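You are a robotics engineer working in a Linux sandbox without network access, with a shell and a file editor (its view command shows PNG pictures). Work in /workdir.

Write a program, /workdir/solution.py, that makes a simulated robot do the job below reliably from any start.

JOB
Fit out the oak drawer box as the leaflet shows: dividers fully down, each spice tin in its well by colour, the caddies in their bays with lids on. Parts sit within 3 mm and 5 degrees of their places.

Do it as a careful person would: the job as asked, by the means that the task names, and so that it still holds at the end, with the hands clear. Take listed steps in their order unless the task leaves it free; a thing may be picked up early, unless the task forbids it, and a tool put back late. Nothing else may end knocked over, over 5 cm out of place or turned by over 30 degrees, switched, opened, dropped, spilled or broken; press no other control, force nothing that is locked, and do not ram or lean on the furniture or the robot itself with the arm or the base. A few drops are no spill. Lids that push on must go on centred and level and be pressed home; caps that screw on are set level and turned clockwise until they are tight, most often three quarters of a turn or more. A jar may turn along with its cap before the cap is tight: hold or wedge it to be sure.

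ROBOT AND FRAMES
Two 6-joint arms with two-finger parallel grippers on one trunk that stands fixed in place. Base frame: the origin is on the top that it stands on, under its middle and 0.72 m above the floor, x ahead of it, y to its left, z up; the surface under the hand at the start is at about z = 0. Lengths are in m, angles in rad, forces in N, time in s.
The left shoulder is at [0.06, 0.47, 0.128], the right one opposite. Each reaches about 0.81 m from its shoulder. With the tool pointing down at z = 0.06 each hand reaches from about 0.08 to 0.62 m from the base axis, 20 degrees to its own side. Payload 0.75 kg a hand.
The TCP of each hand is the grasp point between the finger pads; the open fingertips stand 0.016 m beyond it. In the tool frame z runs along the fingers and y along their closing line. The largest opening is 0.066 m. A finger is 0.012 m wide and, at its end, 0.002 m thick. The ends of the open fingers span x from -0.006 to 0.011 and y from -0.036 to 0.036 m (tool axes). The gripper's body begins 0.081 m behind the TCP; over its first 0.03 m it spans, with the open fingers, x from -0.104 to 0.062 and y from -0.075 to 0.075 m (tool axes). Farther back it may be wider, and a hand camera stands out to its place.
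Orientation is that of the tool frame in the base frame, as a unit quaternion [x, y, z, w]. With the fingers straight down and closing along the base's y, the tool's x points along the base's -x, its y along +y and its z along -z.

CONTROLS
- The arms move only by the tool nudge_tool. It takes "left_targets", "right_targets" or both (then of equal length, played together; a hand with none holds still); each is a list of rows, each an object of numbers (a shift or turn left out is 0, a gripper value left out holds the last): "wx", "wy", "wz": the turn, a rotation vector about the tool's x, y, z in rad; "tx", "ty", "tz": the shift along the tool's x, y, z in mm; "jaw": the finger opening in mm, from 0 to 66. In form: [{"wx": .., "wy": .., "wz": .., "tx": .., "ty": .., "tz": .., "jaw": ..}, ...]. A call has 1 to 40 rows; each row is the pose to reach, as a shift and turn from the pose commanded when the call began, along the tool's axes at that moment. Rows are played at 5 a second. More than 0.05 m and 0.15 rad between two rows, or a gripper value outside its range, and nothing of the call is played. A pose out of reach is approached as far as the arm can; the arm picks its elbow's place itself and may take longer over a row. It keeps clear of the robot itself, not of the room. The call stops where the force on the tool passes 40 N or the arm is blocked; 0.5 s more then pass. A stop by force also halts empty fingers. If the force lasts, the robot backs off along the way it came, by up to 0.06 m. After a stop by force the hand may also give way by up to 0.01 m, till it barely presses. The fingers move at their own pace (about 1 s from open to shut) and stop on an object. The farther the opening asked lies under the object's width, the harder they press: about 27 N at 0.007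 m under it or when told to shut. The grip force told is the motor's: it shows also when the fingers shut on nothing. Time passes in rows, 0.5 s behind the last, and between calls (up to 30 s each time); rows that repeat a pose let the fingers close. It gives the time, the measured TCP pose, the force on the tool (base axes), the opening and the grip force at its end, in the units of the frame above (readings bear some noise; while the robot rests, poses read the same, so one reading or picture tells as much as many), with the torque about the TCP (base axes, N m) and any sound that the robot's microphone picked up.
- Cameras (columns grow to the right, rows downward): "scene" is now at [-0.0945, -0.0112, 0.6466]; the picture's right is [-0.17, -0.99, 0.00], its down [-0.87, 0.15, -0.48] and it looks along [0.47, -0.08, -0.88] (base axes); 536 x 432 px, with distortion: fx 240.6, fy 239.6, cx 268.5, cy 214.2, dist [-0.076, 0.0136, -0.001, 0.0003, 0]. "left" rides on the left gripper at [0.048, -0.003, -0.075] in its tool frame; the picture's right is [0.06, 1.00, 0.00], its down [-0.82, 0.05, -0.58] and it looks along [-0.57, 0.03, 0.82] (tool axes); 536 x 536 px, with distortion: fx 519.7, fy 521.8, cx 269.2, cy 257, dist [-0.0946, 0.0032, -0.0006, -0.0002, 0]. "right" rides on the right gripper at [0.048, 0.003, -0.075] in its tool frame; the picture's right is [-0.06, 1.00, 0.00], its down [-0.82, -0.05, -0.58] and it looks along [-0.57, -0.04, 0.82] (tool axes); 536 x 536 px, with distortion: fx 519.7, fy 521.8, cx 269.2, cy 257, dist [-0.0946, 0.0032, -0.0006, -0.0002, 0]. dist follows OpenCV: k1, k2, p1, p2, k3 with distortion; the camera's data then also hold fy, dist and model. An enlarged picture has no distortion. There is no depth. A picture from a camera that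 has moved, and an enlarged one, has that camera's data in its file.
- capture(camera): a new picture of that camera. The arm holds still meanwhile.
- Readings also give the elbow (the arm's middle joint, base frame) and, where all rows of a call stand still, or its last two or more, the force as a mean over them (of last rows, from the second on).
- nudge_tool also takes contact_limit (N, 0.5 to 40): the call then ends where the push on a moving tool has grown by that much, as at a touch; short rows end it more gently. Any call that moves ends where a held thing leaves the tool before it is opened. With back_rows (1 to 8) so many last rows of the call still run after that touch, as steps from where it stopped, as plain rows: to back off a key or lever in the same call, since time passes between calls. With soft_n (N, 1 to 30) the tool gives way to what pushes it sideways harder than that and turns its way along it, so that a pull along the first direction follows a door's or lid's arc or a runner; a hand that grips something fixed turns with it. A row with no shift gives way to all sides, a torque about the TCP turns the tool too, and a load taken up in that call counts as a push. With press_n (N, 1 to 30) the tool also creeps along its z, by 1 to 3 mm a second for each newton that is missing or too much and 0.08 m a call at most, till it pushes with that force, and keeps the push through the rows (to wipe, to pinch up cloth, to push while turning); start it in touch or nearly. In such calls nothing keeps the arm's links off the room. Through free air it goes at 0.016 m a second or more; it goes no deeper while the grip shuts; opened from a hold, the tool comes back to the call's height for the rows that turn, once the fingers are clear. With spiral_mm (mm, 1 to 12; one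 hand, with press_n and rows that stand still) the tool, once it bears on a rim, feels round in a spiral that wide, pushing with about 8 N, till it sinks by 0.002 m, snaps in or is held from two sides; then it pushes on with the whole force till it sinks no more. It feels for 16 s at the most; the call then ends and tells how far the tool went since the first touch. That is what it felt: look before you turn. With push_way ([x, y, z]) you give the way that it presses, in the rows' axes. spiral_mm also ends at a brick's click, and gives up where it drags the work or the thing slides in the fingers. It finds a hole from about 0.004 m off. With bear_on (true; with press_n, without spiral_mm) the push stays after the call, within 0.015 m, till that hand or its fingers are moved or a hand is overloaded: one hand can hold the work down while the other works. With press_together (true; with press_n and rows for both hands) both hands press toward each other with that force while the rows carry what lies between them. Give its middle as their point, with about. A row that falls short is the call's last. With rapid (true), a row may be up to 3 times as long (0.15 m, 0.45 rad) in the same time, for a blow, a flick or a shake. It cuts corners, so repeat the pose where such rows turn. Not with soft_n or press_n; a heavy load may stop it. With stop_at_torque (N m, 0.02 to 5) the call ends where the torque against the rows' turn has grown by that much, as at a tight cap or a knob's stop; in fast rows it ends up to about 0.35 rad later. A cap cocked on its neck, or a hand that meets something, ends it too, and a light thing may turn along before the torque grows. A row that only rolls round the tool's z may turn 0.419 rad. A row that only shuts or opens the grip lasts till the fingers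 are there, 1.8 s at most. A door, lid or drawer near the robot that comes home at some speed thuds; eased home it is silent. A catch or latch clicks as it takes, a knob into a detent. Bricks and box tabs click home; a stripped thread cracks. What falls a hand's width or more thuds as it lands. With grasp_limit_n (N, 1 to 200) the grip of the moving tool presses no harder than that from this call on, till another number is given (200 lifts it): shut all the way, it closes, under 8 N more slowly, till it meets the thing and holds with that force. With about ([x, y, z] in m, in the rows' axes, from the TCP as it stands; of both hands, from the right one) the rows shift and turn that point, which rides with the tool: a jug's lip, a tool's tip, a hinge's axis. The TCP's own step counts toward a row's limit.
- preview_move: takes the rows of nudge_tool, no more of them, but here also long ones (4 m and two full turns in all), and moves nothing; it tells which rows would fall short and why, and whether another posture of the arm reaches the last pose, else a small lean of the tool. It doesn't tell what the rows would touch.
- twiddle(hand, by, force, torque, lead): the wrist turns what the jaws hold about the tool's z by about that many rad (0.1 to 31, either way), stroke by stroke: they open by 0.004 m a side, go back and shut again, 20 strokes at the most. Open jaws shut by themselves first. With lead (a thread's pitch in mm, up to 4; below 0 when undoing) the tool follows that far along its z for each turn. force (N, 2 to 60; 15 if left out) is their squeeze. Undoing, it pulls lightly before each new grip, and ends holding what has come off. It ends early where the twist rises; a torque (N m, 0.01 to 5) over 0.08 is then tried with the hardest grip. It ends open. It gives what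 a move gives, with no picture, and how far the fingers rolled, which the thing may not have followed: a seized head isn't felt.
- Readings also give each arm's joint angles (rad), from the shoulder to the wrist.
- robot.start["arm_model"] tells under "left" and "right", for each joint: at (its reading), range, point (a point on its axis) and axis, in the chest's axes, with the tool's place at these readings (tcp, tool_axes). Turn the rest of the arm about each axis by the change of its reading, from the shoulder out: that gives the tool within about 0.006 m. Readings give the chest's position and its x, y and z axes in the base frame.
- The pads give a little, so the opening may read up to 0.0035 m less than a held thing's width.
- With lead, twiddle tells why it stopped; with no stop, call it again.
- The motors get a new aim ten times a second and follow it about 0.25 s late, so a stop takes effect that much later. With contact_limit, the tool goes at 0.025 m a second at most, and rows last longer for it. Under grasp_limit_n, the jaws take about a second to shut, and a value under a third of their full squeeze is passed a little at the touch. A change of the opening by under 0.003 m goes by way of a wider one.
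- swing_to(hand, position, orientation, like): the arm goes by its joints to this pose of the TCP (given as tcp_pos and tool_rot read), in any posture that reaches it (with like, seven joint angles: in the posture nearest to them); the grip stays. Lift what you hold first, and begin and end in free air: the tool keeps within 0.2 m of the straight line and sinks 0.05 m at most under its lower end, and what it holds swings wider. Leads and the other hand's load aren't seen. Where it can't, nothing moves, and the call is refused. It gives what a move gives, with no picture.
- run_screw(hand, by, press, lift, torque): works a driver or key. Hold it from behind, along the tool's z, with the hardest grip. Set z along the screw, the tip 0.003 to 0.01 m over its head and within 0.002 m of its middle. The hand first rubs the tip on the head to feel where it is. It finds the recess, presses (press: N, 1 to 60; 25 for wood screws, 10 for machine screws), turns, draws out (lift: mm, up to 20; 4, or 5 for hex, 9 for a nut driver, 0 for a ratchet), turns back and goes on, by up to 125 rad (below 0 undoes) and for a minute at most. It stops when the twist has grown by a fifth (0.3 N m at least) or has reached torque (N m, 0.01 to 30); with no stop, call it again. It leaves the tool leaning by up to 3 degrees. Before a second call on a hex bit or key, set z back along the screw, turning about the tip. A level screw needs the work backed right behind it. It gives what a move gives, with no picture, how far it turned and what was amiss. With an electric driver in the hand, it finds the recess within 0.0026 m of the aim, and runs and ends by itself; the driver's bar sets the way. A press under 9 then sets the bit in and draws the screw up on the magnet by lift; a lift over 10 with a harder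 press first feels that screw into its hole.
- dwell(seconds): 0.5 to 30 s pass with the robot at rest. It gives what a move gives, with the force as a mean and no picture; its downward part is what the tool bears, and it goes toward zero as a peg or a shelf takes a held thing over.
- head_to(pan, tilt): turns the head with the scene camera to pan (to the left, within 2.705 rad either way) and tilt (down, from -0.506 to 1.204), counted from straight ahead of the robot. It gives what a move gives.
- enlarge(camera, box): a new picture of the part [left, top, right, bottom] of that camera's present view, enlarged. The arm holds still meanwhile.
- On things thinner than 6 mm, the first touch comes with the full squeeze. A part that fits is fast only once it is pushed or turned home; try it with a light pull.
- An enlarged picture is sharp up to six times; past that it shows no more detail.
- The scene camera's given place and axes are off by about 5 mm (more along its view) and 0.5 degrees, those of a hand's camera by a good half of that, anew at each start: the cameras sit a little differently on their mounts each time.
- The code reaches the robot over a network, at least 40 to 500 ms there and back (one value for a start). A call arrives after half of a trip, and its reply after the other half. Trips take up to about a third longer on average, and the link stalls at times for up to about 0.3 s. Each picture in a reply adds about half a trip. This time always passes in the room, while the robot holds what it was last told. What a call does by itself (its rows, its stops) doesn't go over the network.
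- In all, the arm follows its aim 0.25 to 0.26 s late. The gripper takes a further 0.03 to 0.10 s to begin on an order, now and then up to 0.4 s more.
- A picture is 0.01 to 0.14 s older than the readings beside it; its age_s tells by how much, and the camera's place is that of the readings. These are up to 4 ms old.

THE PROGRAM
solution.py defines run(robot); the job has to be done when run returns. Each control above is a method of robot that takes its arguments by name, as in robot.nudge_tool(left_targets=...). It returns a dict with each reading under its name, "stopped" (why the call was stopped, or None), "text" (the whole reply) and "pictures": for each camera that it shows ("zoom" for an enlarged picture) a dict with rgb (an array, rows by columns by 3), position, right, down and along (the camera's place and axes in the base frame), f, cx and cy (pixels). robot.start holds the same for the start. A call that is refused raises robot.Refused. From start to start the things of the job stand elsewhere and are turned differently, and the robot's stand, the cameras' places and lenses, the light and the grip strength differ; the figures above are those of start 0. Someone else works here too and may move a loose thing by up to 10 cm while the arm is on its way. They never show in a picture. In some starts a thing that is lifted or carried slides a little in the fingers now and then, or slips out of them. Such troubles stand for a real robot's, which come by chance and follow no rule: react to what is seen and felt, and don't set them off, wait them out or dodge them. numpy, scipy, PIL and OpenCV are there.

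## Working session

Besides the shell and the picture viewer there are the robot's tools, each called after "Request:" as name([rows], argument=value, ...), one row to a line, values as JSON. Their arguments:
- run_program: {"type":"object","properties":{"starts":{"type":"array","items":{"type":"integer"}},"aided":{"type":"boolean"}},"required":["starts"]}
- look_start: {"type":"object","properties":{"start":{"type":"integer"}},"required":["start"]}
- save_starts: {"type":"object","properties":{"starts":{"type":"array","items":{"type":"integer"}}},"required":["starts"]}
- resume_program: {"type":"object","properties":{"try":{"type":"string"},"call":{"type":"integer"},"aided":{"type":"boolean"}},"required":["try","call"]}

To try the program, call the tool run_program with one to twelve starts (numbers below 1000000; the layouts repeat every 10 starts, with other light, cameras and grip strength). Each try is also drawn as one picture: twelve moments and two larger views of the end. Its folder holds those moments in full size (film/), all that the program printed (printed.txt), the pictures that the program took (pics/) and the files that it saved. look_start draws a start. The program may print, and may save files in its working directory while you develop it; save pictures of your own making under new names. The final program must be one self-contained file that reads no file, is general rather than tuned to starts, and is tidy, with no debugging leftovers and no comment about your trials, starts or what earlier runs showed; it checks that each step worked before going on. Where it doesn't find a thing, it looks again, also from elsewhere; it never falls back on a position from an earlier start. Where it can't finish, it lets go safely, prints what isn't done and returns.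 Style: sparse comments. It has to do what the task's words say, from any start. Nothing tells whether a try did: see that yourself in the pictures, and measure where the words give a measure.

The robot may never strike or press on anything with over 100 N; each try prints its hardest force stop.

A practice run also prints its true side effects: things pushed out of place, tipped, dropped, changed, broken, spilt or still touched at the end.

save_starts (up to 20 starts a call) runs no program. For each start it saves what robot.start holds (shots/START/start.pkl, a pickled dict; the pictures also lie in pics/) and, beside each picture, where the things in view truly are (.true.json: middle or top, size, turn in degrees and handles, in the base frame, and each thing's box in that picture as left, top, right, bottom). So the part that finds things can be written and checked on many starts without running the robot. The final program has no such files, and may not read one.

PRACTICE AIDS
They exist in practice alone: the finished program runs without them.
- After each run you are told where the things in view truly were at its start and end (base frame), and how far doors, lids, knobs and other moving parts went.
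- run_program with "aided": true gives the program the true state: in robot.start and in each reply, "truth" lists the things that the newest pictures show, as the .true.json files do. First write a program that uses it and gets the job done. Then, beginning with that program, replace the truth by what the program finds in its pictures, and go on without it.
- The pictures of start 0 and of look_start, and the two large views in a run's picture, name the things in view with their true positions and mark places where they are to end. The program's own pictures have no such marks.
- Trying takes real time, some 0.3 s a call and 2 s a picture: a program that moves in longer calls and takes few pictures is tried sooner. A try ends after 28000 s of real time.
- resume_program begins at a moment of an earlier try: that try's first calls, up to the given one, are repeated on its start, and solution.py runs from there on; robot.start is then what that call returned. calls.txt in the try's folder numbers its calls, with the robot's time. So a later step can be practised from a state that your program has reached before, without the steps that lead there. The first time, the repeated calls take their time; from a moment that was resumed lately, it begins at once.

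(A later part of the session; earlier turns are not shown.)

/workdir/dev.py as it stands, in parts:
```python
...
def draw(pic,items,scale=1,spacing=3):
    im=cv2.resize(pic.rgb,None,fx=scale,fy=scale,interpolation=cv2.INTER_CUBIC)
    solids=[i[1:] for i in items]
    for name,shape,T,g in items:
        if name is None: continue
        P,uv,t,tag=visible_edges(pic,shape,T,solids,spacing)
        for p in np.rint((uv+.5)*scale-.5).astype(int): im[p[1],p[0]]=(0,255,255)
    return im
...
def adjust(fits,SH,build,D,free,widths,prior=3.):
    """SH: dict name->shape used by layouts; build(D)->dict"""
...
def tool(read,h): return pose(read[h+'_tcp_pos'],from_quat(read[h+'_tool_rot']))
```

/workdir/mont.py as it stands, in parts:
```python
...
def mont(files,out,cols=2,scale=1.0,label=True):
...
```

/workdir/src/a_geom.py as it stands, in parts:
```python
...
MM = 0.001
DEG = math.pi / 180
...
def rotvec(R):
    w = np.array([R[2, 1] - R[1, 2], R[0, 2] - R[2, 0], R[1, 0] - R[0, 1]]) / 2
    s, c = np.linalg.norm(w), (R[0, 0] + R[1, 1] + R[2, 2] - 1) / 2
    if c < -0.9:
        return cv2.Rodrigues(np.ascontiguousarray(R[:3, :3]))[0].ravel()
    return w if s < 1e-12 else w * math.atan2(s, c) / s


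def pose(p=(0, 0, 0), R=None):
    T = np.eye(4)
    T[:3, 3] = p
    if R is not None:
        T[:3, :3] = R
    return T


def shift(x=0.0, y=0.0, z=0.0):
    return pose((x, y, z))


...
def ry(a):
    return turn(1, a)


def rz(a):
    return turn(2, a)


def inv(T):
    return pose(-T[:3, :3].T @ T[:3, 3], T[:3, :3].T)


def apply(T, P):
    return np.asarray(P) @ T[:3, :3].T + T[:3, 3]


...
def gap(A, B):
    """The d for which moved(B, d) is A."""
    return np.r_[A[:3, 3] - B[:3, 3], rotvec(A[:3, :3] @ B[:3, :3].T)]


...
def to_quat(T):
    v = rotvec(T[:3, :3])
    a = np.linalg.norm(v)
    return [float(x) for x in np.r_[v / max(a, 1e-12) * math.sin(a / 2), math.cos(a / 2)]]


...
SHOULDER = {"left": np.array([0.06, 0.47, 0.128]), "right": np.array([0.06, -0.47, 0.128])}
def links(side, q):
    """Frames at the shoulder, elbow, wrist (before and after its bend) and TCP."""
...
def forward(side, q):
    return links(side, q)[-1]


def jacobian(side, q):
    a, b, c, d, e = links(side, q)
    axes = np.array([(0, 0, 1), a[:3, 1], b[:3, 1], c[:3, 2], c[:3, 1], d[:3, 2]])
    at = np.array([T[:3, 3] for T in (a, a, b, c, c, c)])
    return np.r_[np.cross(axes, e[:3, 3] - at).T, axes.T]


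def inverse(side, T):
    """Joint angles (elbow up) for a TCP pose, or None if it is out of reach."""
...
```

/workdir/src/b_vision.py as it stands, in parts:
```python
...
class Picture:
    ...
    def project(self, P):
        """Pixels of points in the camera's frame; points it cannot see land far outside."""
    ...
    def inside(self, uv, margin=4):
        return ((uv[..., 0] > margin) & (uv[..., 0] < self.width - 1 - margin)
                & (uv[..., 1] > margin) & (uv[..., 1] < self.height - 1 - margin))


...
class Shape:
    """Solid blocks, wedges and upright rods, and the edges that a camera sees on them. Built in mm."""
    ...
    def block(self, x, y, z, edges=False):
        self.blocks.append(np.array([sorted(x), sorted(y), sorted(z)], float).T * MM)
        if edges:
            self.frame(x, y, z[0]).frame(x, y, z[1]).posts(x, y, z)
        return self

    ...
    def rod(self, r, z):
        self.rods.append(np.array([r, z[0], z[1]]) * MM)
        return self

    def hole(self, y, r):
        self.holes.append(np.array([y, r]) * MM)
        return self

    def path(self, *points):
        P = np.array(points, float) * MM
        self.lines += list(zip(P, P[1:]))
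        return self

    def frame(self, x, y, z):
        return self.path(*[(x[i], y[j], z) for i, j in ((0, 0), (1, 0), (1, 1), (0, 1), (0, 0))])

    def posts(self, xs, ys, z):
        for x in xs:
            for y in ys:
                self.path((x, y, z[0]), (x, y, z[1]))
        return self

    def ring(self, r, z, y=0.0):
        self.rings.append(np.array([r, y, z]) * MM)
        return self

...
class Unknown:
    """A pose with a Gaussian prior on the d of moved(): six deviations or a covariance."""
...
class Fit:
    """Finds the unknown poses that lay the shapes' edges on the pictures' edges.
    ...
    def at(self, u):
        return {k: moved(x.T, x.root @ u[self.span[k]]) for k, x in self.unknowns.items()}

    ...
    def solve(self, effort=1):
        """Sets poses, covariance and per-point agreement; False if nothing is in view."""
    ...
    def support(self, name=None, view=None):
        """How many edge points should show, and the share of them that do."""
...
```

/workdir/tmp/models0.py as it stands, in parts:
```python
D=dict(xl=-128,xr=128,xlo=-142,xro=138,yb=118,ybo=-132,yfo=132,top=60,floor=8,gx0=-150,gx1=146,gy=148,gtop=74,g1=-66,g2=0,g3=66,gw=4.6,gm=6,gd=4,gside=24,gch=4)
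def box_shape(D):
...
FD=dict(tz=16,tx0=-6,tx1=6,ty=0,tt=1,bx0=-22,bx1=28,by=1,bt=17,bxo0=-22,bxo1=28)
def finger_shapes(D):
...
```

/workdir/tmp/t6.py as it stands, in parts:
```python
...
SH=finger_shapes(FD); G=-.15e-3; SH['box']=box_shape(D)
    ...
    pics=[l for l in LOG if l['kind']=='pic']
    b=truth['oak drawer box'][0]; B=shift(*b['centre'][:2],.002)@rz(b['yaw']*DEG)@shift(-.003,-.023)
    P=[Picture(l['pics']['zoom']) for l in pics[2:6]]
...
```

View /workdir/tmp/a.png

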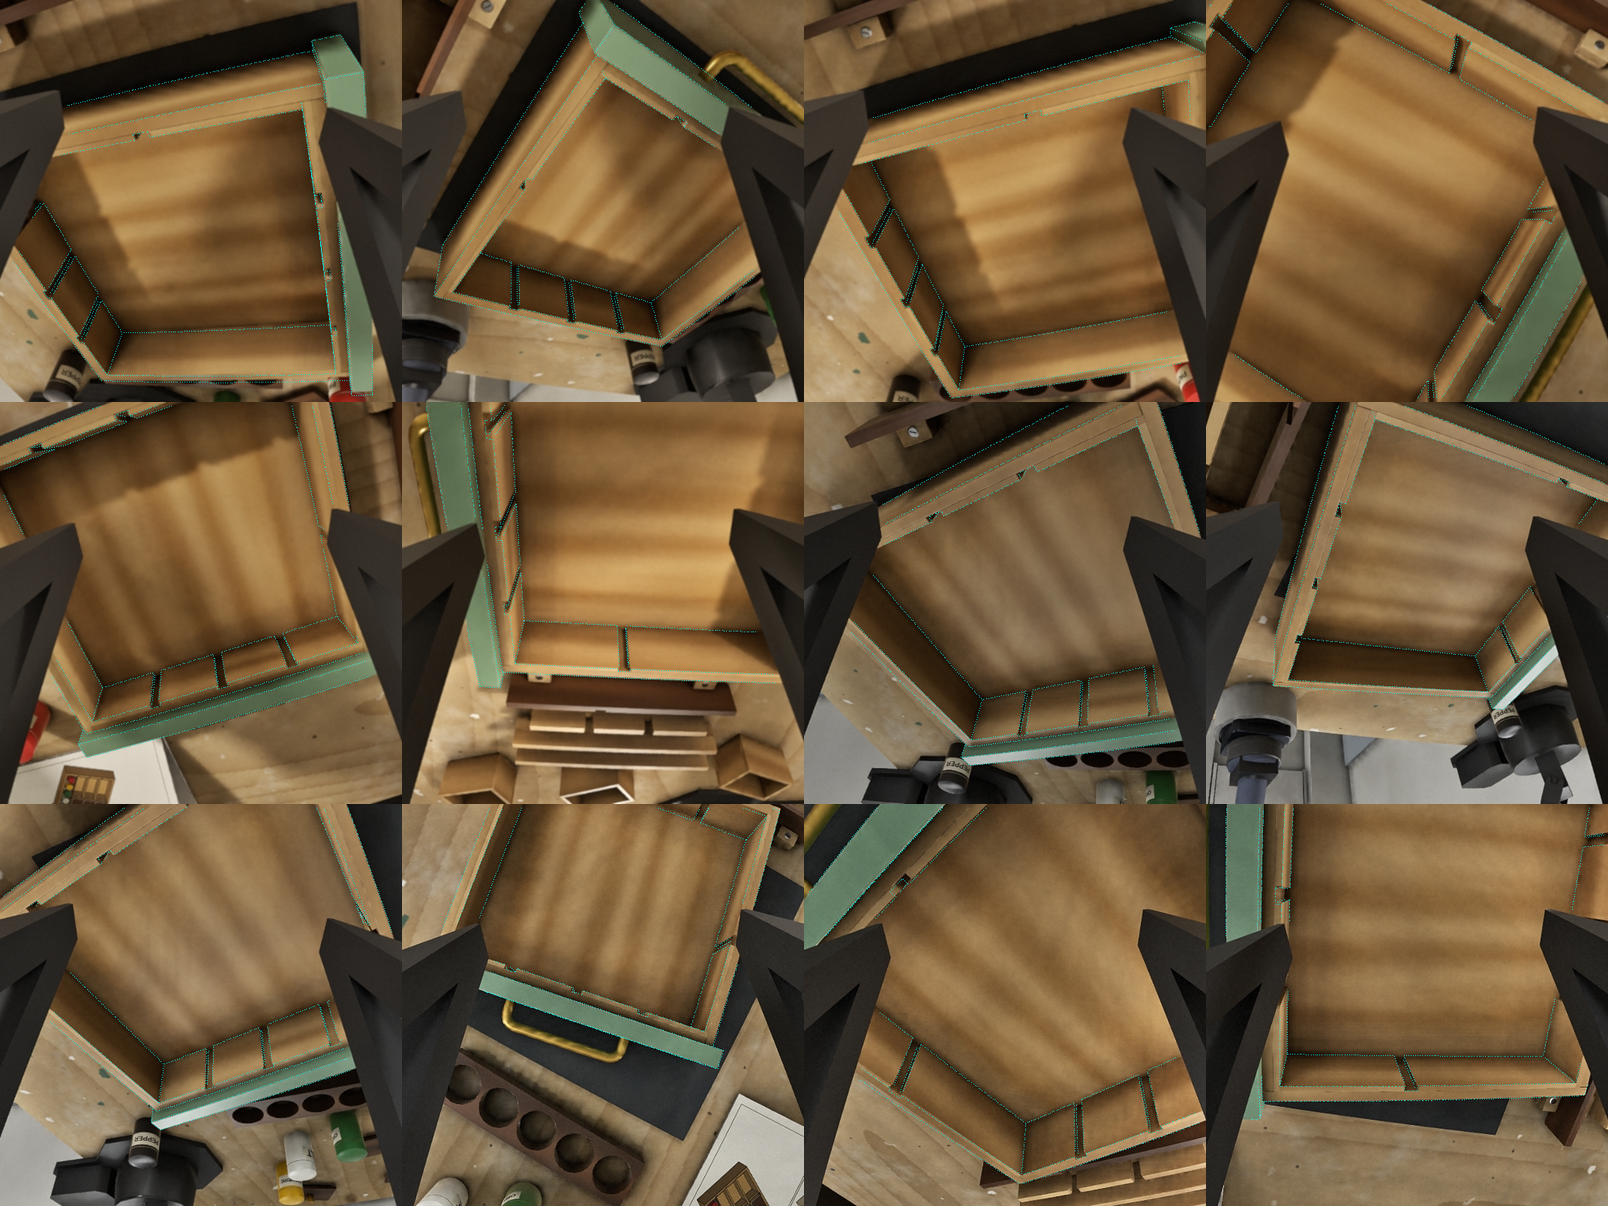

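```bash
cd /workdir && cat >> tmp/models0.py <<'EOF'
D.update(xl=-129,xr=129,xlo=-141.5,xro=141.5,gx0=-148,gx1=148,ybo=-130.5,yfo=130.5,top=62,floor=8,g1=-66.5,g3=66.5,gw=4.4,gm=5.6,gside=23.3)
EOF
sed -i "s/shift(-.003,-.023)/shift(0,-.0245)/; s/print(h,f.support()\[0\].*; hf.append(f)/hf.append(f)/" tmp/t6.py
cat >> tmp/t6.py <<'EOF'
for f in fits+hf: f.solve(6)
print(np.array([f.support()[1] for f in fits+hf]))
adjust(fits+hf,SH,lambda D:{'box':box_shape({**D,'gx1':D['gx0']+296})},D,[k for k in D if k not in('gx1','g2','gch')],[2,1.5,1,1,.7,.7])
mont([draw(p,l(f.at(f.u)),1.5,6) for f in fits for p,l in f.views[1:3]],'tmp/a.png',2)
EOF
python3 tmp/t6.py
```

```text
(1434, 0.9365411436541143) [ 8.65 -4.6  -8.5  -6.16 -0.69  1.1 ]
(1482, 0.8697705802968961) [-2.4  -1.29  0.07  0.64 -2.91  0.44]
agree 0.849 xl=-129.10(0.04) xr=128.92(0.04) xlo=-141.35(0.04) xro=141.10(0.04) yb=118.05(0.03) ybo=-130.05(0.03) yfo=129.77(0.03) top=62.04(0.02) floor=8.04(0.03) gx0=-148.21(0.04) gy=147.98(0.04) g1=-66.58(0.03) g3=66.50(0.03) gw=4.31(0.01) gm=5.48(0.03) gd=3.84(0.02) gside=23.46(0.03)
[0.93 0.91 0.88 0.82 0.83 0.89 0.9  0.86 0.9  0.81 0.9  0.9  0.88 0.85 0.89 0.91 0.92 0.9  0.92 0.88 0.83 0.9  0.96 0.89 0.89 0.9  0.97 0.92 0.95 0.92 0.98 0.97 0.92 0.94 0.95 0.96 0.92 0.91 0.95
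 0.95 0.95 0.94 0.94 0.96 0.93 0.96 0.9  0.95 0.95 0.93]
agree 0.85 xl=-129.09(0.04) xr=128.89(0.04) xlo=-141.30(0.04) xro=141.04(0.04) yb=118.05(0.03) ybo=-130.01(0.03) yfo=129.75(0.03) top=62.02(0.07) floor=8.01(0.07) gx0=-148.22(0.04) gy=147.99(0.04) gtop=73.94(0.08) g1=-66.56(0.03) g3=66.49(0.03) gw=4.30(0.01) gm=5.51(0.03) gd=3.82(0.02) gside=23.47(0.03)
```

View /workdir/tmp/a.png

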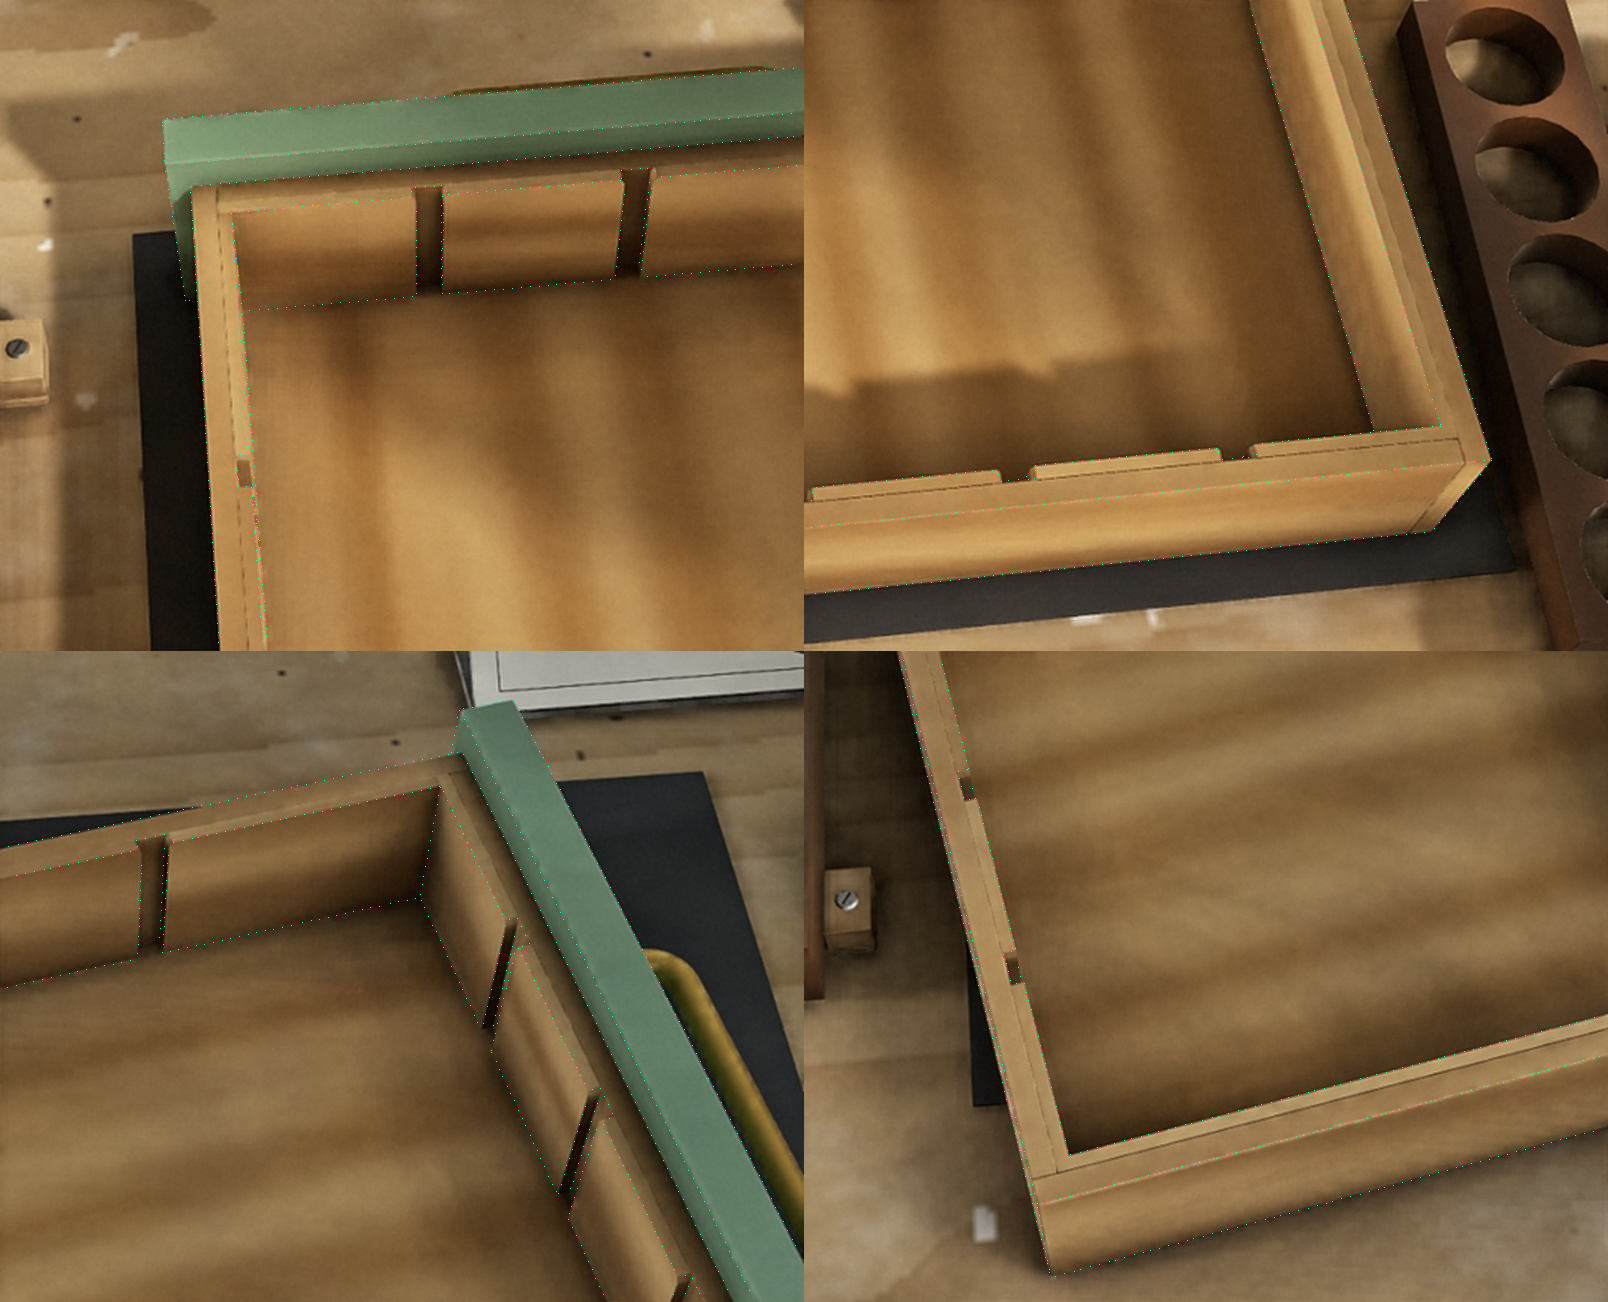

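```bash
cd /workdir && cat >> tmp/models0.py <<'EOF'
D.update(xl=-129,xr=129,xlo=-141,xro=141,gx0=-148,gx1=148,ybo=-130,yfo=130,top=62,floor=8,g1=-66.5,g3=66.5,gw=4.3,gm=5.6,gside=23.5)
PD=dict(dl=121.5,dg=23.5,dgw=4.3,dgx=-1,tl0=-98.5,tl1=98.5,ts=33.25,tw=4.3,tm=5.6,tz=20,cl=121.5,cg=23.5,cw=4.3,cz=20,th=4,
        rw=28,rl=117,rh=22,rr=21,rp=46,tr=20,tH=60,kx=28,ky=44,kz=54,kt=4,lx=28,ly=44,lz0=5,lz1=10,kr=7,kh=26,
        sy0=62,sy1=82,sx0=-78,sx1=78,sz=16)
def parts(D):
    d=type('d',(),D); o={}; t=d.th
    s=o['dark']=Shape().block((d.dgx,t),(-d.dl,d.dl),(0,40)).block((-t,t),(-d.dl,d.dg-d.dgw),(0,40)).block((-t,t),(d.dg+d.dgw,d.dl),(0,40))
    for z in(0,40): s.path(*[(x,y,z) for x,y in [(-t,-d.dl),(-t,d.dg-d.dgw),(d.dgx,d.dg-d.dgw),(d.dgx,d.dg+d.dgw),(-t,d.dg+d.dgw),(-t,d.dl),(t,d.dl),(t,-d.dl),(-t,-d.dl)]])
    s.posts((-t,t),(-d.dl,d.dl),(0,40)).posts((-t,),(d.dg-d.dgw,d.dg+d.dgw),(0,40))
    def plate(s,out):
        for x in(-t,t): s.path(*[(x,y,z) for y,z in out+out[:1]])
        for y,z in out:
            if z in(0,40): s.path((-t,y,z),(t,y,z))
        return s
    s=Shape().block((-t,t),(d.tl0,d.tl1),(0,d.tz))
    for a,b in((d.tl0,-d.ts-d.tw),(-d.ts+d.tw,d.ts-d.tw),(d.ts+d.tw,d.tl1)): s.block((-t,t),(a,b),(0,40))
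    notch=lambda c:[(c-d.tm,40),(c-d.tw,37),(c-d.tw,d.tz),(c+d.tw,d.tz),(c+d.tw,37),(c+d.tm,40)]
    o['twin']=plate(s,[(d.tl0,0),(d.tl0,40)]+notch(-d.ts)+notch(d.ts)+[(d.tl1,40),(d.tl1,0)])
    s=Shape().block((-t,t),(-d.cl,d.cl),(d.cz,40)).block((-t,t),(-d.cl,d.cg-d.cw),(0,40)).block((-t,t),(d.cl,d.cg+d.cw),(0,40))
    o['cross']=plate(s,[(-d.cl,0),(-d.cl,40),(d.cl,40),(d.cl,0),(d.cg+d.cw,0),(d.cg+d.cw,d.cz),(d.cg-d.cw,d.cz),(d.cg-d.cw,0)])
    s=o['rack']=Shape().block((-d.rw,d.rw),(-d.rl,d.rl),(0,d.rh),True)
    for k in range(-2,3): s.hole(k*d.rp,d.rr).ring(d.rr,d.rh,k*d.rp).ring(d.rr,0,k*d.rp)
    o['tin']=Shape().rod(d.tr,(0,d.tH)).ring(d.tr,0).ring(d.tr,d.tH)
    s=o['caddy']=Shape().block((-d.kx,d.kx),(-d.ky,d.ky),(0,d.kz),True).frame((-d.kx+d.kt,d.kx-d.kt),(-d.ky+d.kt,d.ky-d.kt),d.kz)
    o['lid']=Shape().block((-d.lx,d.lx),(-d.ly,d.ly),(d.lz0,d.lz1),True).rod(d.kr,(d.lz1,d.kh-1)).ring(d.kr-.5,d.kh-.3)
    s=o['stand']=Shape()
    for k in(-1,1): s.block((d.sx0,d.sx1),(k*d.sy0,k*d.sy1),(0,d.sz),True)
    return o
def kind(n): return {'oak drawer box':'box','dark grooved divider':'dark','twin slot divider':'twin','cross divider':'cross','dark spice rack':'rack','oak caddy':'caddy','caddy lid':'lid'}.get(n,'tin')
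def tpose(t):
    k=kind(t['name']); T=shift(*t['centre'][:2],t['foot_top_z'][0])@rz(t['yaw']*DEG)
    return T@shift(0,-.0245) if k=='box' else T@rz(-math.pi/2) if k=='twin' else T
EOF
cat > tmp/t7.py <<'EOF'
for f in ('src/a_geom.py','src/b_vision.py','dev.py','tmp/models0.py'): exec(open('/workdir/'+f).read())
M=pickle.load(open('tmp/M.pkl','rb'))
SH=finger_shapes(FD); G=-.15e-3; SH['box']=box_shape(D); SH.update(parts(PD))
def fingers(T,j): return [(None,SH['f-'],T@shift(y=-j/2),.001),(None,SH['f+'],T@shift(y=j/2),.001)]
fits=[]; hf=[]; KIN=[]
for run in ('005_start16','005_start5'):
    LOG,truth=pickle.load(open(f'runs/{run}/log.pkl','rb'))
    pics=[l for l in LOG if l['kind']=='pic']
    W={f"{kind(n)}{i}{n[:3]}":(kind(n),tpose(t)) for n,ts in truth.items() for i,t in enumerate(ts)}
    W['stand']=('stand',W['twin0twi'][1]@shift(-.02,0,-.006))
    def world(C,s): return [(n,SH[k],inv(C)@s.get(n,T),G) for n,(k,T) in s['W'].items()]
    P=[Picture(l['pics']['zoom']) for l in pics[2:12]]
    f=Fit({'C':Unknown(P[0].cam,[.006]*3+[.01]*3)},[(p,lambda s,W=W:world(s['C'],{**s,'W':W})) for p in P]); f.solve(2); C=f.poses['C']
    print(f.support(),gap(C,P[0].cam)*1000)
    near=lambda p,C:[n for n,(k,T) in W.items() if k!='box' and p.inside(p.project(apply(inv(C),T[:3,3])),-10)]
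    for p in P[4:]:
        f=Fit({n:Unknown(W[n][1],[.001,.001,0,0,0,.01]) for n in near(p,C)},[(p,lambda s,W=W,C=C:world(C,{**s,'W':W}))]); f.solve(1); fits.append(f)
    for h in M:
        L=[l for l in pics if l['cam']==h]
        f=Fit({'M':Unknown(M[h],[.002]*3+[.004]*3)},[(Picture(l['pics'][h]),lambda s,j=l['read'][h+'_grip_width']:[('f',)+x[1:3]+(G,) for x in fingers(inv(s['M']),j)]) for l in L[:3]]); f.solve(2); Mh=f.poses['M']
        for i,l in enumerate(L[4:]):
            p=Picture(l['pics'][h]); H0=p.cam@inv(M[h])
            V=[(p,lambda s,Mh=Mh,W=W:world(s['H']@Mh,{**s,'W':W})+fingers(inv(Mh),.066))]
            f=Fit({'H':Unknown(H0,[.007]*3+[.04]*3)},V); f.solve(6); KIN.append((run,h,H0,f.poses['H'],f.cov['H'],f.support(),l['read'],l['cmd'][h]))
            if i>=12:
                f=Fit({'H':Unknown(f.poses['H'],[.002]*3+[.01]*3),**{n:Unknown(W[n][1],[.0007,.0007,0,0,0,.007]) for n in near(p,f.poses['H']@Mh)}},V); f.solve(0); hf.append(f)
pickle.dump(KIN,open('tmp/kin.pkl','wb')); print(np.array([k[5][1] for k in KIN]))
adjust(fits+hf,SH,parts,PD,list(PD),[4,3,3,2,2,1.5,1,1,.7])
mont([draw(f.views[0][0],f.views[0][1](f.at(f.u)),1,5) for f in [fits[6],fits[7],fits[11],hf[1],hf[3],hf[7],hf[10],hf[15],hf[20]]],'tmp/a.png',3)
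EOF
python3 tmp/t7.py
```

```text
(4959, 0.8052026618269812) [-9.29  3.18  6.83  2.53 -2.25 -1.68]
(5292, 0.7571806500377929) [ 4.02  1.46  0.9  -1.29  2.77  2.27]
[0.81 0.78 0.8  0.82 0.87 0.78 0.86 0.79 0.84 0.84 0.81 0.82 0.77 0.8  0.79 0.66 0.77 0.76 0.7  0.7  0.69 0.82 0.89 0.88 0.88 0.87 0.82 0.8  0.87 0.93 0.86 0.82 0.81 0.82 0.85 0.83 0.78 0.84 0.82
 0.82 0.84 0.91 0.9  0.94 0.87 0.94 0.93 0.87 0.9  0.88 0.91 0.89 0.91 0.83 0.78 0.84 0.8  0.8  0.85 0.8  0.77 0.65 0.9  0.93 0.92 0.86 0.94 0.92 0.86 0.9  0.91 0.91 0.94 0.9  0.88 0.95 0.84 0.83
 0.91 0.88 0.8  0.79]
agree 0.807 dl=121.66(0.12) dg=23.57(0.12) dgw=4.46(0.05) dgx=-1.14(0.05) tl0=-99.70(0.07) tl1=98.65(0.11) ts=33.42(0.03) tw=4.44(0.04) tm=5.45(0.04) tz=18.61(0.13) cl=121.57(0.08) cg=23.40(0.11) cw=4.36(0.08) cz=21.03(0.20) th=4.16(0.00) rw=27.93(0.01) rl=116.74(0.04) rh=21.41(0.03) rr=20.56(0.01) rp=46.09(0.01) tr=20.04(0.01) tH=58.32(0.10) kx=28.04(0.02) ky=44.05(0.02) kz=54.41(0.05) kt=5.19(0.02) lx=27.79(0.03) ly=43.86(0.04) lz0=6.14(0.23) lz1=10.39(0.23) kr=6.65(0.04) kh=26.27(0.24) sy0=62.21(0.05) sy1=79.64(0.07) sx0=-78.26(0.16) sx1=78.34(0.24) sz=15.43(0.14)
```

View /workdir/tmp/a.png

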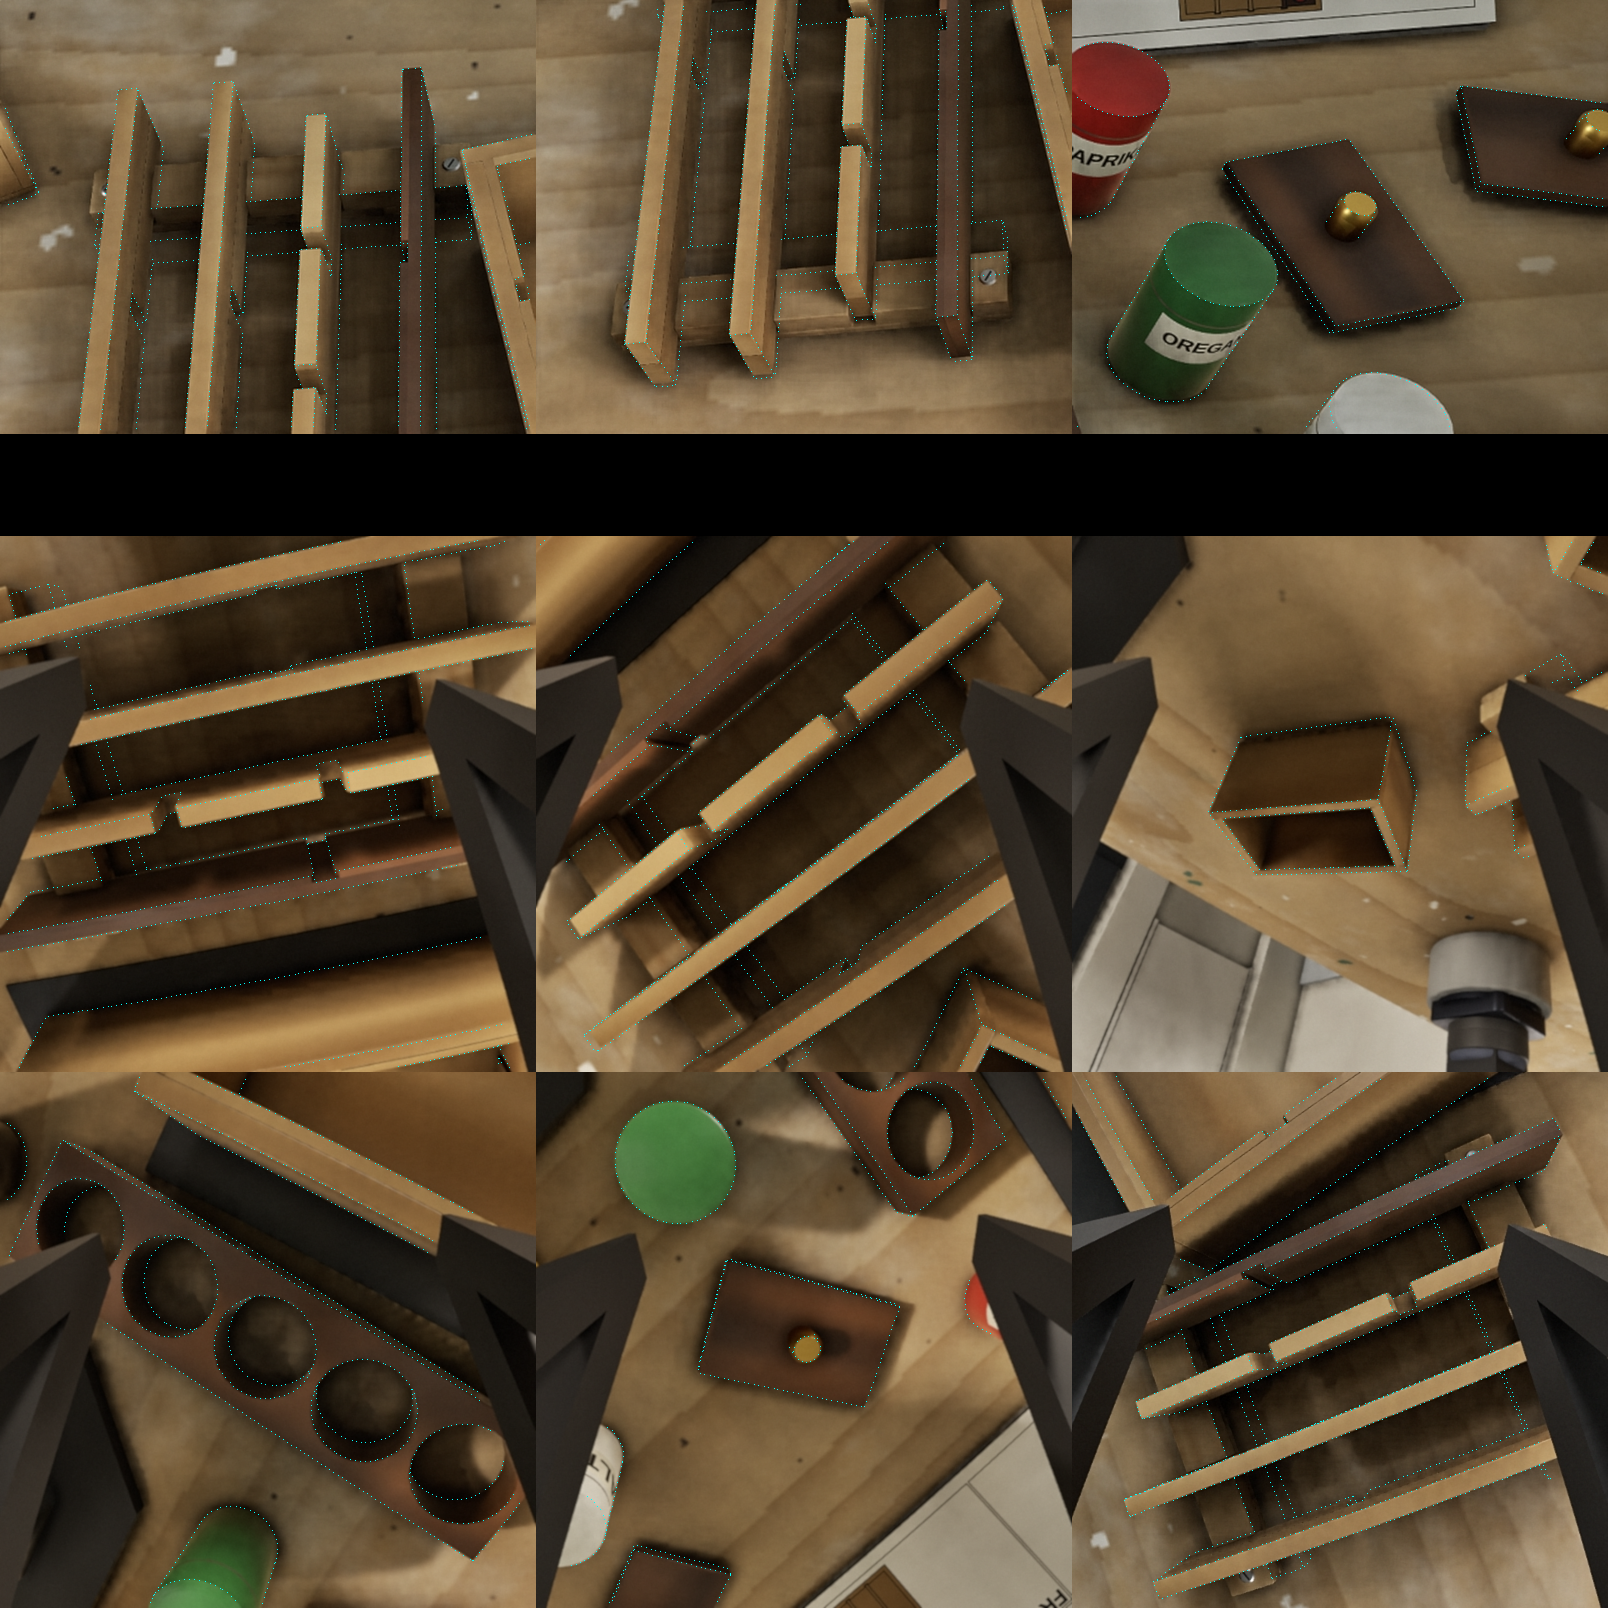

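```bash
cd /workdir && echo "PD.update(sy0=78,sy1=98,kt=5,rr=20.6,lz0=6,sx0=-80,sx1=80)" >> tmp/models0.py && python3 tmp/t7.py | tail -1 && cat > tmp/t8.py <<'EOF'
for f in ('src/a_geom.py','src/b_vision.py','dev.py','tmp/models0.py'): exec(open('/workdir/'+f).read())
KIN=pickle.load(open('tmp/kin.pkl','rb'))
def skew(v): return np.array([[0,-v[2],v[1]],[v[2],0,-v[0]],[-v[1],v[0],0]])
def grav(h,q):
    def U(q):
        a,b,c,d,e=links(h,q); return 9.81*(0.79*(a@shift(z=.21))[2,3]+0.32*(b@shift(z=.1))[2,3]+.41*(b@shift(z=.25))[2,3]+.115*(d@shift(z=.046))[2,3]+.6*(d@shift(z=.11))[2,3])
    return np.array([(U(q+1e-4*e)-U(q))/1e-4 for e in np.eye(6)])
def feats(h,H0,cmd,which):
    q=inverse(h,H0); J=jacobian(h,q); R=H0[:3,:3]; F=[]
    if 'j' in which: F.append(J*.02)
    if 'g' in which: F.append((J*grav(h,q))[:,1:5]*[.004,.006,.02,.02])
    if 't' in which: F.append(np.kron(np.eye(2),R)*[.003,.003,.003,.02,.02,.02])
    if 'b' in which: F.append(np.block([[np.eye(3)*.003,-skew(H0[:3,3]-SHOULDER[h])*.01],[np.zeros((3,3)),np.eye(3)*.01]]))
    if 'k' in which: F.append(J*(q-[0,.2,1.3,0,1.5,0])*.01)
    if 's' in which: F+= [J*np.sin(q)*.01,J*np.cos(q)*.01]
    if 'S' in which: F+= [J*np.sin(2*q)*.005,J*np.cos(2*q)*.005]
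    if 'l' in which: F.append(J*np.sign(inverse(h,cmd)-q)*.003)
    return np.concatenate(F,1)
U=np.r_[[1000]*3,[1/DEG]*3]
for which in ('j','jg','jt','jb','jtb','jtbg','jtbk','jtbs','jtbl','jtbgsl','jtbgsSl'):
    out=[];xs=[]
    for run in ('005_start16','005_start5'):
        for h in('left','right'):
            K=[k for k in KIN if k[0]==run and k[1]==h]
            A=[feats(h,k[2],k[7],which) for k in K]; y=[gap(k[3],k[2]) for k in K]
            Wt=[np.linalg.inv(np.linalg.cholesky(k[4]*4+np.diag([.001**2]*3+[.003**2]*3))) for k in K]
            def fit(idx):
                a=np.concatenate([Wt[i]@A[i] for i in idx]); b=np.concatenate([Wt[i]@y[i] for i in idx]); return np.linalg.solve(a.T@a+np.eye(a.shape[1]),a.T@b)
            e=np.array([y[i]-A[i]@fit([j for j in range(len(K)) if j!=i]) for i in range(len(K))])*U
            out+=[np.median(np.linalg.norm(e[:,:3],axis=1)),np.median(np.linalg.norm(e[:,3:],axis=1))]; xs.append(fit(range(len(K))))
    print(which,np.array(out))
    if which in('jtbg','jtbl'): print(np.array(xs).round(1))
print('friction')
for run in ('005_start16','005_start5'):
    LOG,truth=pickle.load(open(f'runs/{run}/log.pkl','rb'))
    for h in('left','right'):
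        L=[l for l in LOG if l['kind']=='move' and l['hand']==h][4:]
        qc=np.array([inverse(h,l['cmd'][h]) for l in L]); q=np.array([inverse(h,tool(l['read'],h)) for l in L]); g=np.array([grav(h,x) for x in q])
        e=(qc-q)[1:]*1000; d=np.diff(q,axis=0); s=''
        for j in range(6):
            m=abs(d[:,j])>.03; A=np.c_[np.sign(d[m,j]),g[1:][m,j]]; x=np.linalg.lstsq(A,e[m,j],rcond=1e-4)[0]; s+=f' | {x[0]:.1f} g{x[1]:.1f} r{np.std(e[m,j]-A@x):.1f}'
        print(run,h,s)
EOF
python3 tmp/t8.py
```

```text
agree 0.834 dl=121.55(0.11) dg=23.55(0.11) dgw=4.44(0.05) dgx=-1.18(0.05) tl0=-99.69(0.07) tl1=98.65(0.10) ts=33.42(0.03) tw=4.45(0.04) tm=5.45(0.04) tz=18.57(0.13) cl=121.63(0.08) cg=23.44(0.10) cw=4.37(0.07) cz=21.06(0.20) th=4.16(0.00) rw=27.92(0.01) rl=116.65(0.04) rh=21.38(0.03) rr=20.55(0.01) rp=46.06(0.01) tr=20.04(0.01) tH=58.14(0.10) kx=28.01(0.02) ky=44.01(0.02) kz=54.46(0.05) kt=5.19(0.02) lx=27.78(0.03) ly=43.84(0.04) lz0=6.15(0.23) lz1=10.39(0.23) kr=6.64(0.04) kh=26.27(0.24) sy0=78.80(0.03) sy1=99.43(0.08) sx0=-80.16(0.12) sx1=81.08(0.15) sz=16.41(0.07)
j [1.57 0.24 1.7  0.35 2.05 0.19 1.77 0.27]
jg [1.48 0.27 1.64 0.36 1.93 0.18 1.71 0.25]
jt [1.72 0.23 1.57 0.32 2.07 0.19 1.43 0.28]
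jb [1.03 0.19 1.16 0.3  0.96 0.16 1.38 0.32]
jtb [0.93 0.18 1.2  0.33 1.   0.17 1.11 0.35]
jtbg [0.93 0.21 1.18 0.29 1.02 0.19 1.11 0.37]
[[-0.2 -0.2  0.4  0.9 -1.1  0.1 -0.1 -0.   0.2  0.4  0.1  0.  -0.3  0.1 -0.1  0.1 -0.9 -0.8 -0.1  0.  -0.  -0.1]
 [-0.6 -0.2  0.5  2.1 -1.5 -1.3  0.1  0.   0.2  0.2  0.1  0.1 -0.4 -0.1 -0.1 -1.3 -1.  -0.6  0.1 -0.2 -0.  -0.3]
 [ 0.8  0.2  0.2 -3.1 -0.8  1.9  0.1  0.1  0.1  0.1 -0.1  0.  -0.1  0.1  0.1  1.9 -0.9  1.4  0.5 -0.5 -0.2  0.4]
 [ 0.  -0.   0.   0.1  0.9 -0.1 -0.   0.2  0.1  0.  -0.1 -0.1 -0.3 -0.2  0.1 -0.1  0.9 -0.2 -0.6 -0.2 -0.3  0. ]]
jtbk [0.92 0.22 1.14 0.3  0.98 0.2  1.13 0.35]
jtbs [0.89 0.21 1.05 0.31 0.88 0.19 1.12 0.34]
jtbl [1.03 0.18 1.35 0.31 1.03 0.18 1.05 0.33]
[[-0.2  0.   0.4  0.9 -1.1  0.1  0.1  0.1 -0.1  0.1 -0.1  0.1 -1.  -0.7  0.2 -0.1 -0.1 -0.1  0.   0.3 -0.   0.   0.2 -0. ]
 [-0.6 -0.4  0.5  2.1 -1.5 -1.3  0.1  0.1 -0.2 -0.1 -0.1 -1.3 -0.9 -0.5  0.3 -0.2  0.  -0.3  0.  -0.1 -0.   0.3 -0.  -0.2]
 [ 0.8  0.1  0.  -3.1 -0.8  1.9 -0.1  0.   0.   0.1  0.1  1.9 -0.9  1.4  0.5 -0.5 -0.2  0.4  0.   0.1  0.  -0.  -0.1 -0. ]
 [ 0.   0.  -0.1  0.1  0.8 -0.1 -0.1 -0.1 -0.2 -0.2  0.2 -0.1  0.9 -0.2 -0.5 -0.2 -0.3  0.   0.1  0.5 -0.1  0.1 -0.1 -0.1]]
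jtbgsl [0.95 0.21 1.07 0.34 0.89 0.21 1.08 0.32]
jtbgsSl [1.01 0.22 1.12 0.33 0.96 0.19 1.13 0.31]
friction
005_start16 left  | 3.1 g0.0 r1.8 | 17.1 g3.3 r3.9 | 8.4 g1.8 r5.4 | 2.8 g11.7 r2.1 | 1.7 g20.9 r4.6 | 5.3 g0.0 r3.6
005_start16 right  | 4.1 g0.0 r3.0 | 14.6 g3.2 r3.3 | 8.4 g2.0 r2.9 | 3.8 g9.9 r2.5 | 3.9 g4.3 r2.9 | 4.3 g0.0 r3.6
005_start5 left  | 2.7 g0.0 r2.7 | 19.4 g3.4 r4.3 | 8.3 g1.2 r6.5 | 1.3 g15.5 r3.0 | 3.1 g12.4 r4.3 | 4.7 g0.0 r3.0
005_start5 right  | 4.0 g0.0 r3.3 | 17.2 g3.5 r3.3 | 7.9 g1.6 r3.7 | 2.0 g10.4 r2.5 | 2.3 g9.7 r3.4 | 5.3 g0.0 r3.1
```

```bash
cd /workdir && cat > tmp/fric.py <<'EOF'
import pickle
DOWN=ry(math.pi)
def run(robot):
    LOG=[]; h='right'; cmd={}
    def play(qs,tag,cap=False):
        rows=[]
        for q in qs:
            T=forward(h,q); D=inv(cmd[h])@T; w=rotvec(D[:3,:3]); t=D[:3,3]*1000
            rows.append({k:float(v) for k,v in zip(('wx','wy','wz','tx','ty','tz'),np.r_[w,t])})
        r=robot.nudge_tool(**{h+'_targets':rows}); cmd[h]=T
        c=None
        if cap:
            p=robot.capture(camera=h)['pictures'][h]; c=pose(p['position'],np.c_[p['right'],p['down'],p['along']])
        LOG.append((tag,qs[-1].copy(),{a:b for a,b in r.items() if a not in('pictures','text','truth')},c))
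    for n,P in enumerate([(.36,-.12,.14),(.25,-.25,.14)]):
        T=shift(*P)@DOWN
        robot.swing_to(hand=h,position=list(P),orientation=to_quat(T)); cmd[h]=T; q0=inverse(h,T)
        st=np.array([1.2,3,2,1.2,1.2,1.5])*MM
        for k in list(range(0,14))+list(range(14,-14,-1))+list(range(-14,14)):
            play([q0+st*k],('tri',n),n==0)
        for k in range(6): play([q0+st*13]*5,('hold',n),n==0)
        for rep in range(2):
            for z0,z1,m in((0,30,3),(30,0,3),(0,-30,10),(-30,0,10)):
                play([inverse(h,shift(z=z*MM)@T) for z in np.linspace(z0,z1,m+1)[1:]],('z',n))
                for k in range(3): play([inverse(h,shift(z=z1*MM)@T)],('zh',n))
    pickle.dump(LOG,open('log.pkl','wb'))
EOF
cat src/a_geom.py tmp/fric.py > solution.py
```

```text
(no output)
```

Request:
run_program(starts=[4], aided=true)

```text
start 4: the program ran to its end; ended at 238 s after 294 calls; force stops 0; side effects: none; picture: runs/006_start4/film.png
truly, at the start (base frame, m): oak drawer box middle [0.314, -0.133, 0.039], turned -1.0 degrees; dark grooved divider middle [0.355, 0.095, 0.026], turned -90.0 degrees; twin slot divider middle [0.355, 0.135, 0.026], turned 0.0 degrees; cross divider middle [0.355, 0.215, 0.026], turned -90.0 degrees; cross divider middle [0.355, 0.175, 0.026], turned -90.0 degrees; dark spice rack middle [0.355, -0.335, 0.011], turned -90.0 degrees; red paprika tin middle [0.394, -0.416, 0.03], turned -173.0 degrees; yellow turmeric tin middle [0.117, -0.355, 0.03], turned -90.0 degrees; green oregano tin middle [0.228, -0.444, 0.03], turned 81.0 degrees; white salt tin middle [0.302, -0.556, 0.03], turned 68.0 degrees; black pepper tin middle [0.187, -0.376, 0.03], turned -43.0 degrees; oak caddy middle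 [0.56, 0.291, 0.027], turned -136.0 degrees; caddy lid middle [0.448, -0.486, 0.013], turned -86.0 degrees; oak caddy middle [0.406, 0.321, 0.027], turned 55.0 degrees; caddy lid middle [0.438, -0.621, 0.013], turned -91.0 degrees; oak caddy middle [0.203, 0.381, 0.027], turned 146.0 degrees
truly, at the end (base frame, m): oak drawer box middle [0.314, -0.133, 0.039], turned -1.0 degrees; dark grooved divider middle [0.355, 0.095, 0.026], turned -90.0 degrees; twin slot divider middle [0.355, 0.135, 0.026], turned 0.0 degrees; cross divider middle [0.355, 0.215, 0.026], turned -90.0 degrees; cross divider middle [0.355, 0.175, 0.026], turned -90.0 degrees; dark spice rack middle [0.355, -0.335, 0.011], turned -90.0 degrees; yellow turmeric tin middle [0.117, -0.355, 0.03], turned -90.0 degrees; green oregano tin middle [0.228, -0.444, 0.03], turned 81.0 degrees; white salt tin middle [0.302, -0.556, 0.03], turned 68.0 degrees; black pepper tin middle [0.187, -0.376, 0.03], turned -43.0 degrees; oak caddy middle [0.56, 0.291, 0.027], turned -136.0 degrees; caddy lid middle [0.448, -0.486, 0.013], turned -86.0 degrees; oak caddy middle [0.406, 0.321, 0.027], turned 55.0 degrees; caddy lid middle [0.438, -0.621, 0.013], turned -91.0 degrees; oak caddy middle [0.203, 0.381, 0.027], turned 146.0 degrees; caddy lid middle [0.178, -0.616, 0.013], turned -171.0 degrees
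```

```bash
cd /workdir && cat > tmp/t9.py <<'EOF'
for f in ('src/a_geom.py','src/b_vision.py','dev.py'): exec(open('/workdir/'+f).read())
LOG=pickle.load(open(sorted(glob.glob('runs/006*/log.pkl'))[0],'rb')); M=pickle.load(open('tmp/M.pkl','rb'))['right']; h='right'
im=np.full((900,1600,3),255,np.uint8)
qc=np.array([l[1] for l in LOG]); q=np.array([np.array(l[2]['right_joint angles'])[[0,1,3,4,5,6]] for l in LOG])
for j in range(6):
    y0=75+150*j; cv2.line(im,(0,y0),(1600,y0),(200,200,200)); sc=[8,2.5,4,8,6,8][j]
    for i,l in enumerate(LOG):
        x=10+i*7; cv2.circle(im,(x,int(y0-(qc[i,j]-q[i,j])*1000*sc)),2,{'tri':(0,0,0),'hold':(0,160,0),'z':(255,0,0),'zh':(0,160,0)}[l[0][0]],-1)
        if l[3] is not None: cv2.circle(im,(x,int(y0-(qc[i,j]-inverse(h,l[3]@inv(M))[j])*1000*sc)),2,(0,0,255),-1)
    cv2.line(im,(0,int(y0-5*sc)),(1600,int(y0-5*sc)),(230,230,200)); cv2.line(im,(0,int(y0+5*sc)),(1600,int(y0+5*sc)),(230,230,200))
mont([im],'tmp/a.png',1)
tau=np.array([jacobian(h,a).T@np.r_[l[2]['right_ft_force'],l[2]['right_torque']] for a,l in zip(q,LOG)])
for j in range(6):
    A=np.c_[(qc-q)[:70,j],np.ones(70)]; x=np.linalg.lstsq(A,tau[:70,j],rcond=None)[0]; print(j,x,np.std(tau[:70,j]-A@x))
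EOF
python3 tmp/t9.py
```

```text
0 [-6.01 -0.02] 0.23548452204226186
1 [-30.16  -0.51] 0.41235406086758575
2 [-51.86  -0.2 ] 0.725095031380087
3 [-12.5   -0.02] 0.11196455491370985
4 [-15.8   0. ] 0.46780888979591917
5 [-1.1 -0. ] 0.021680965253741462
```

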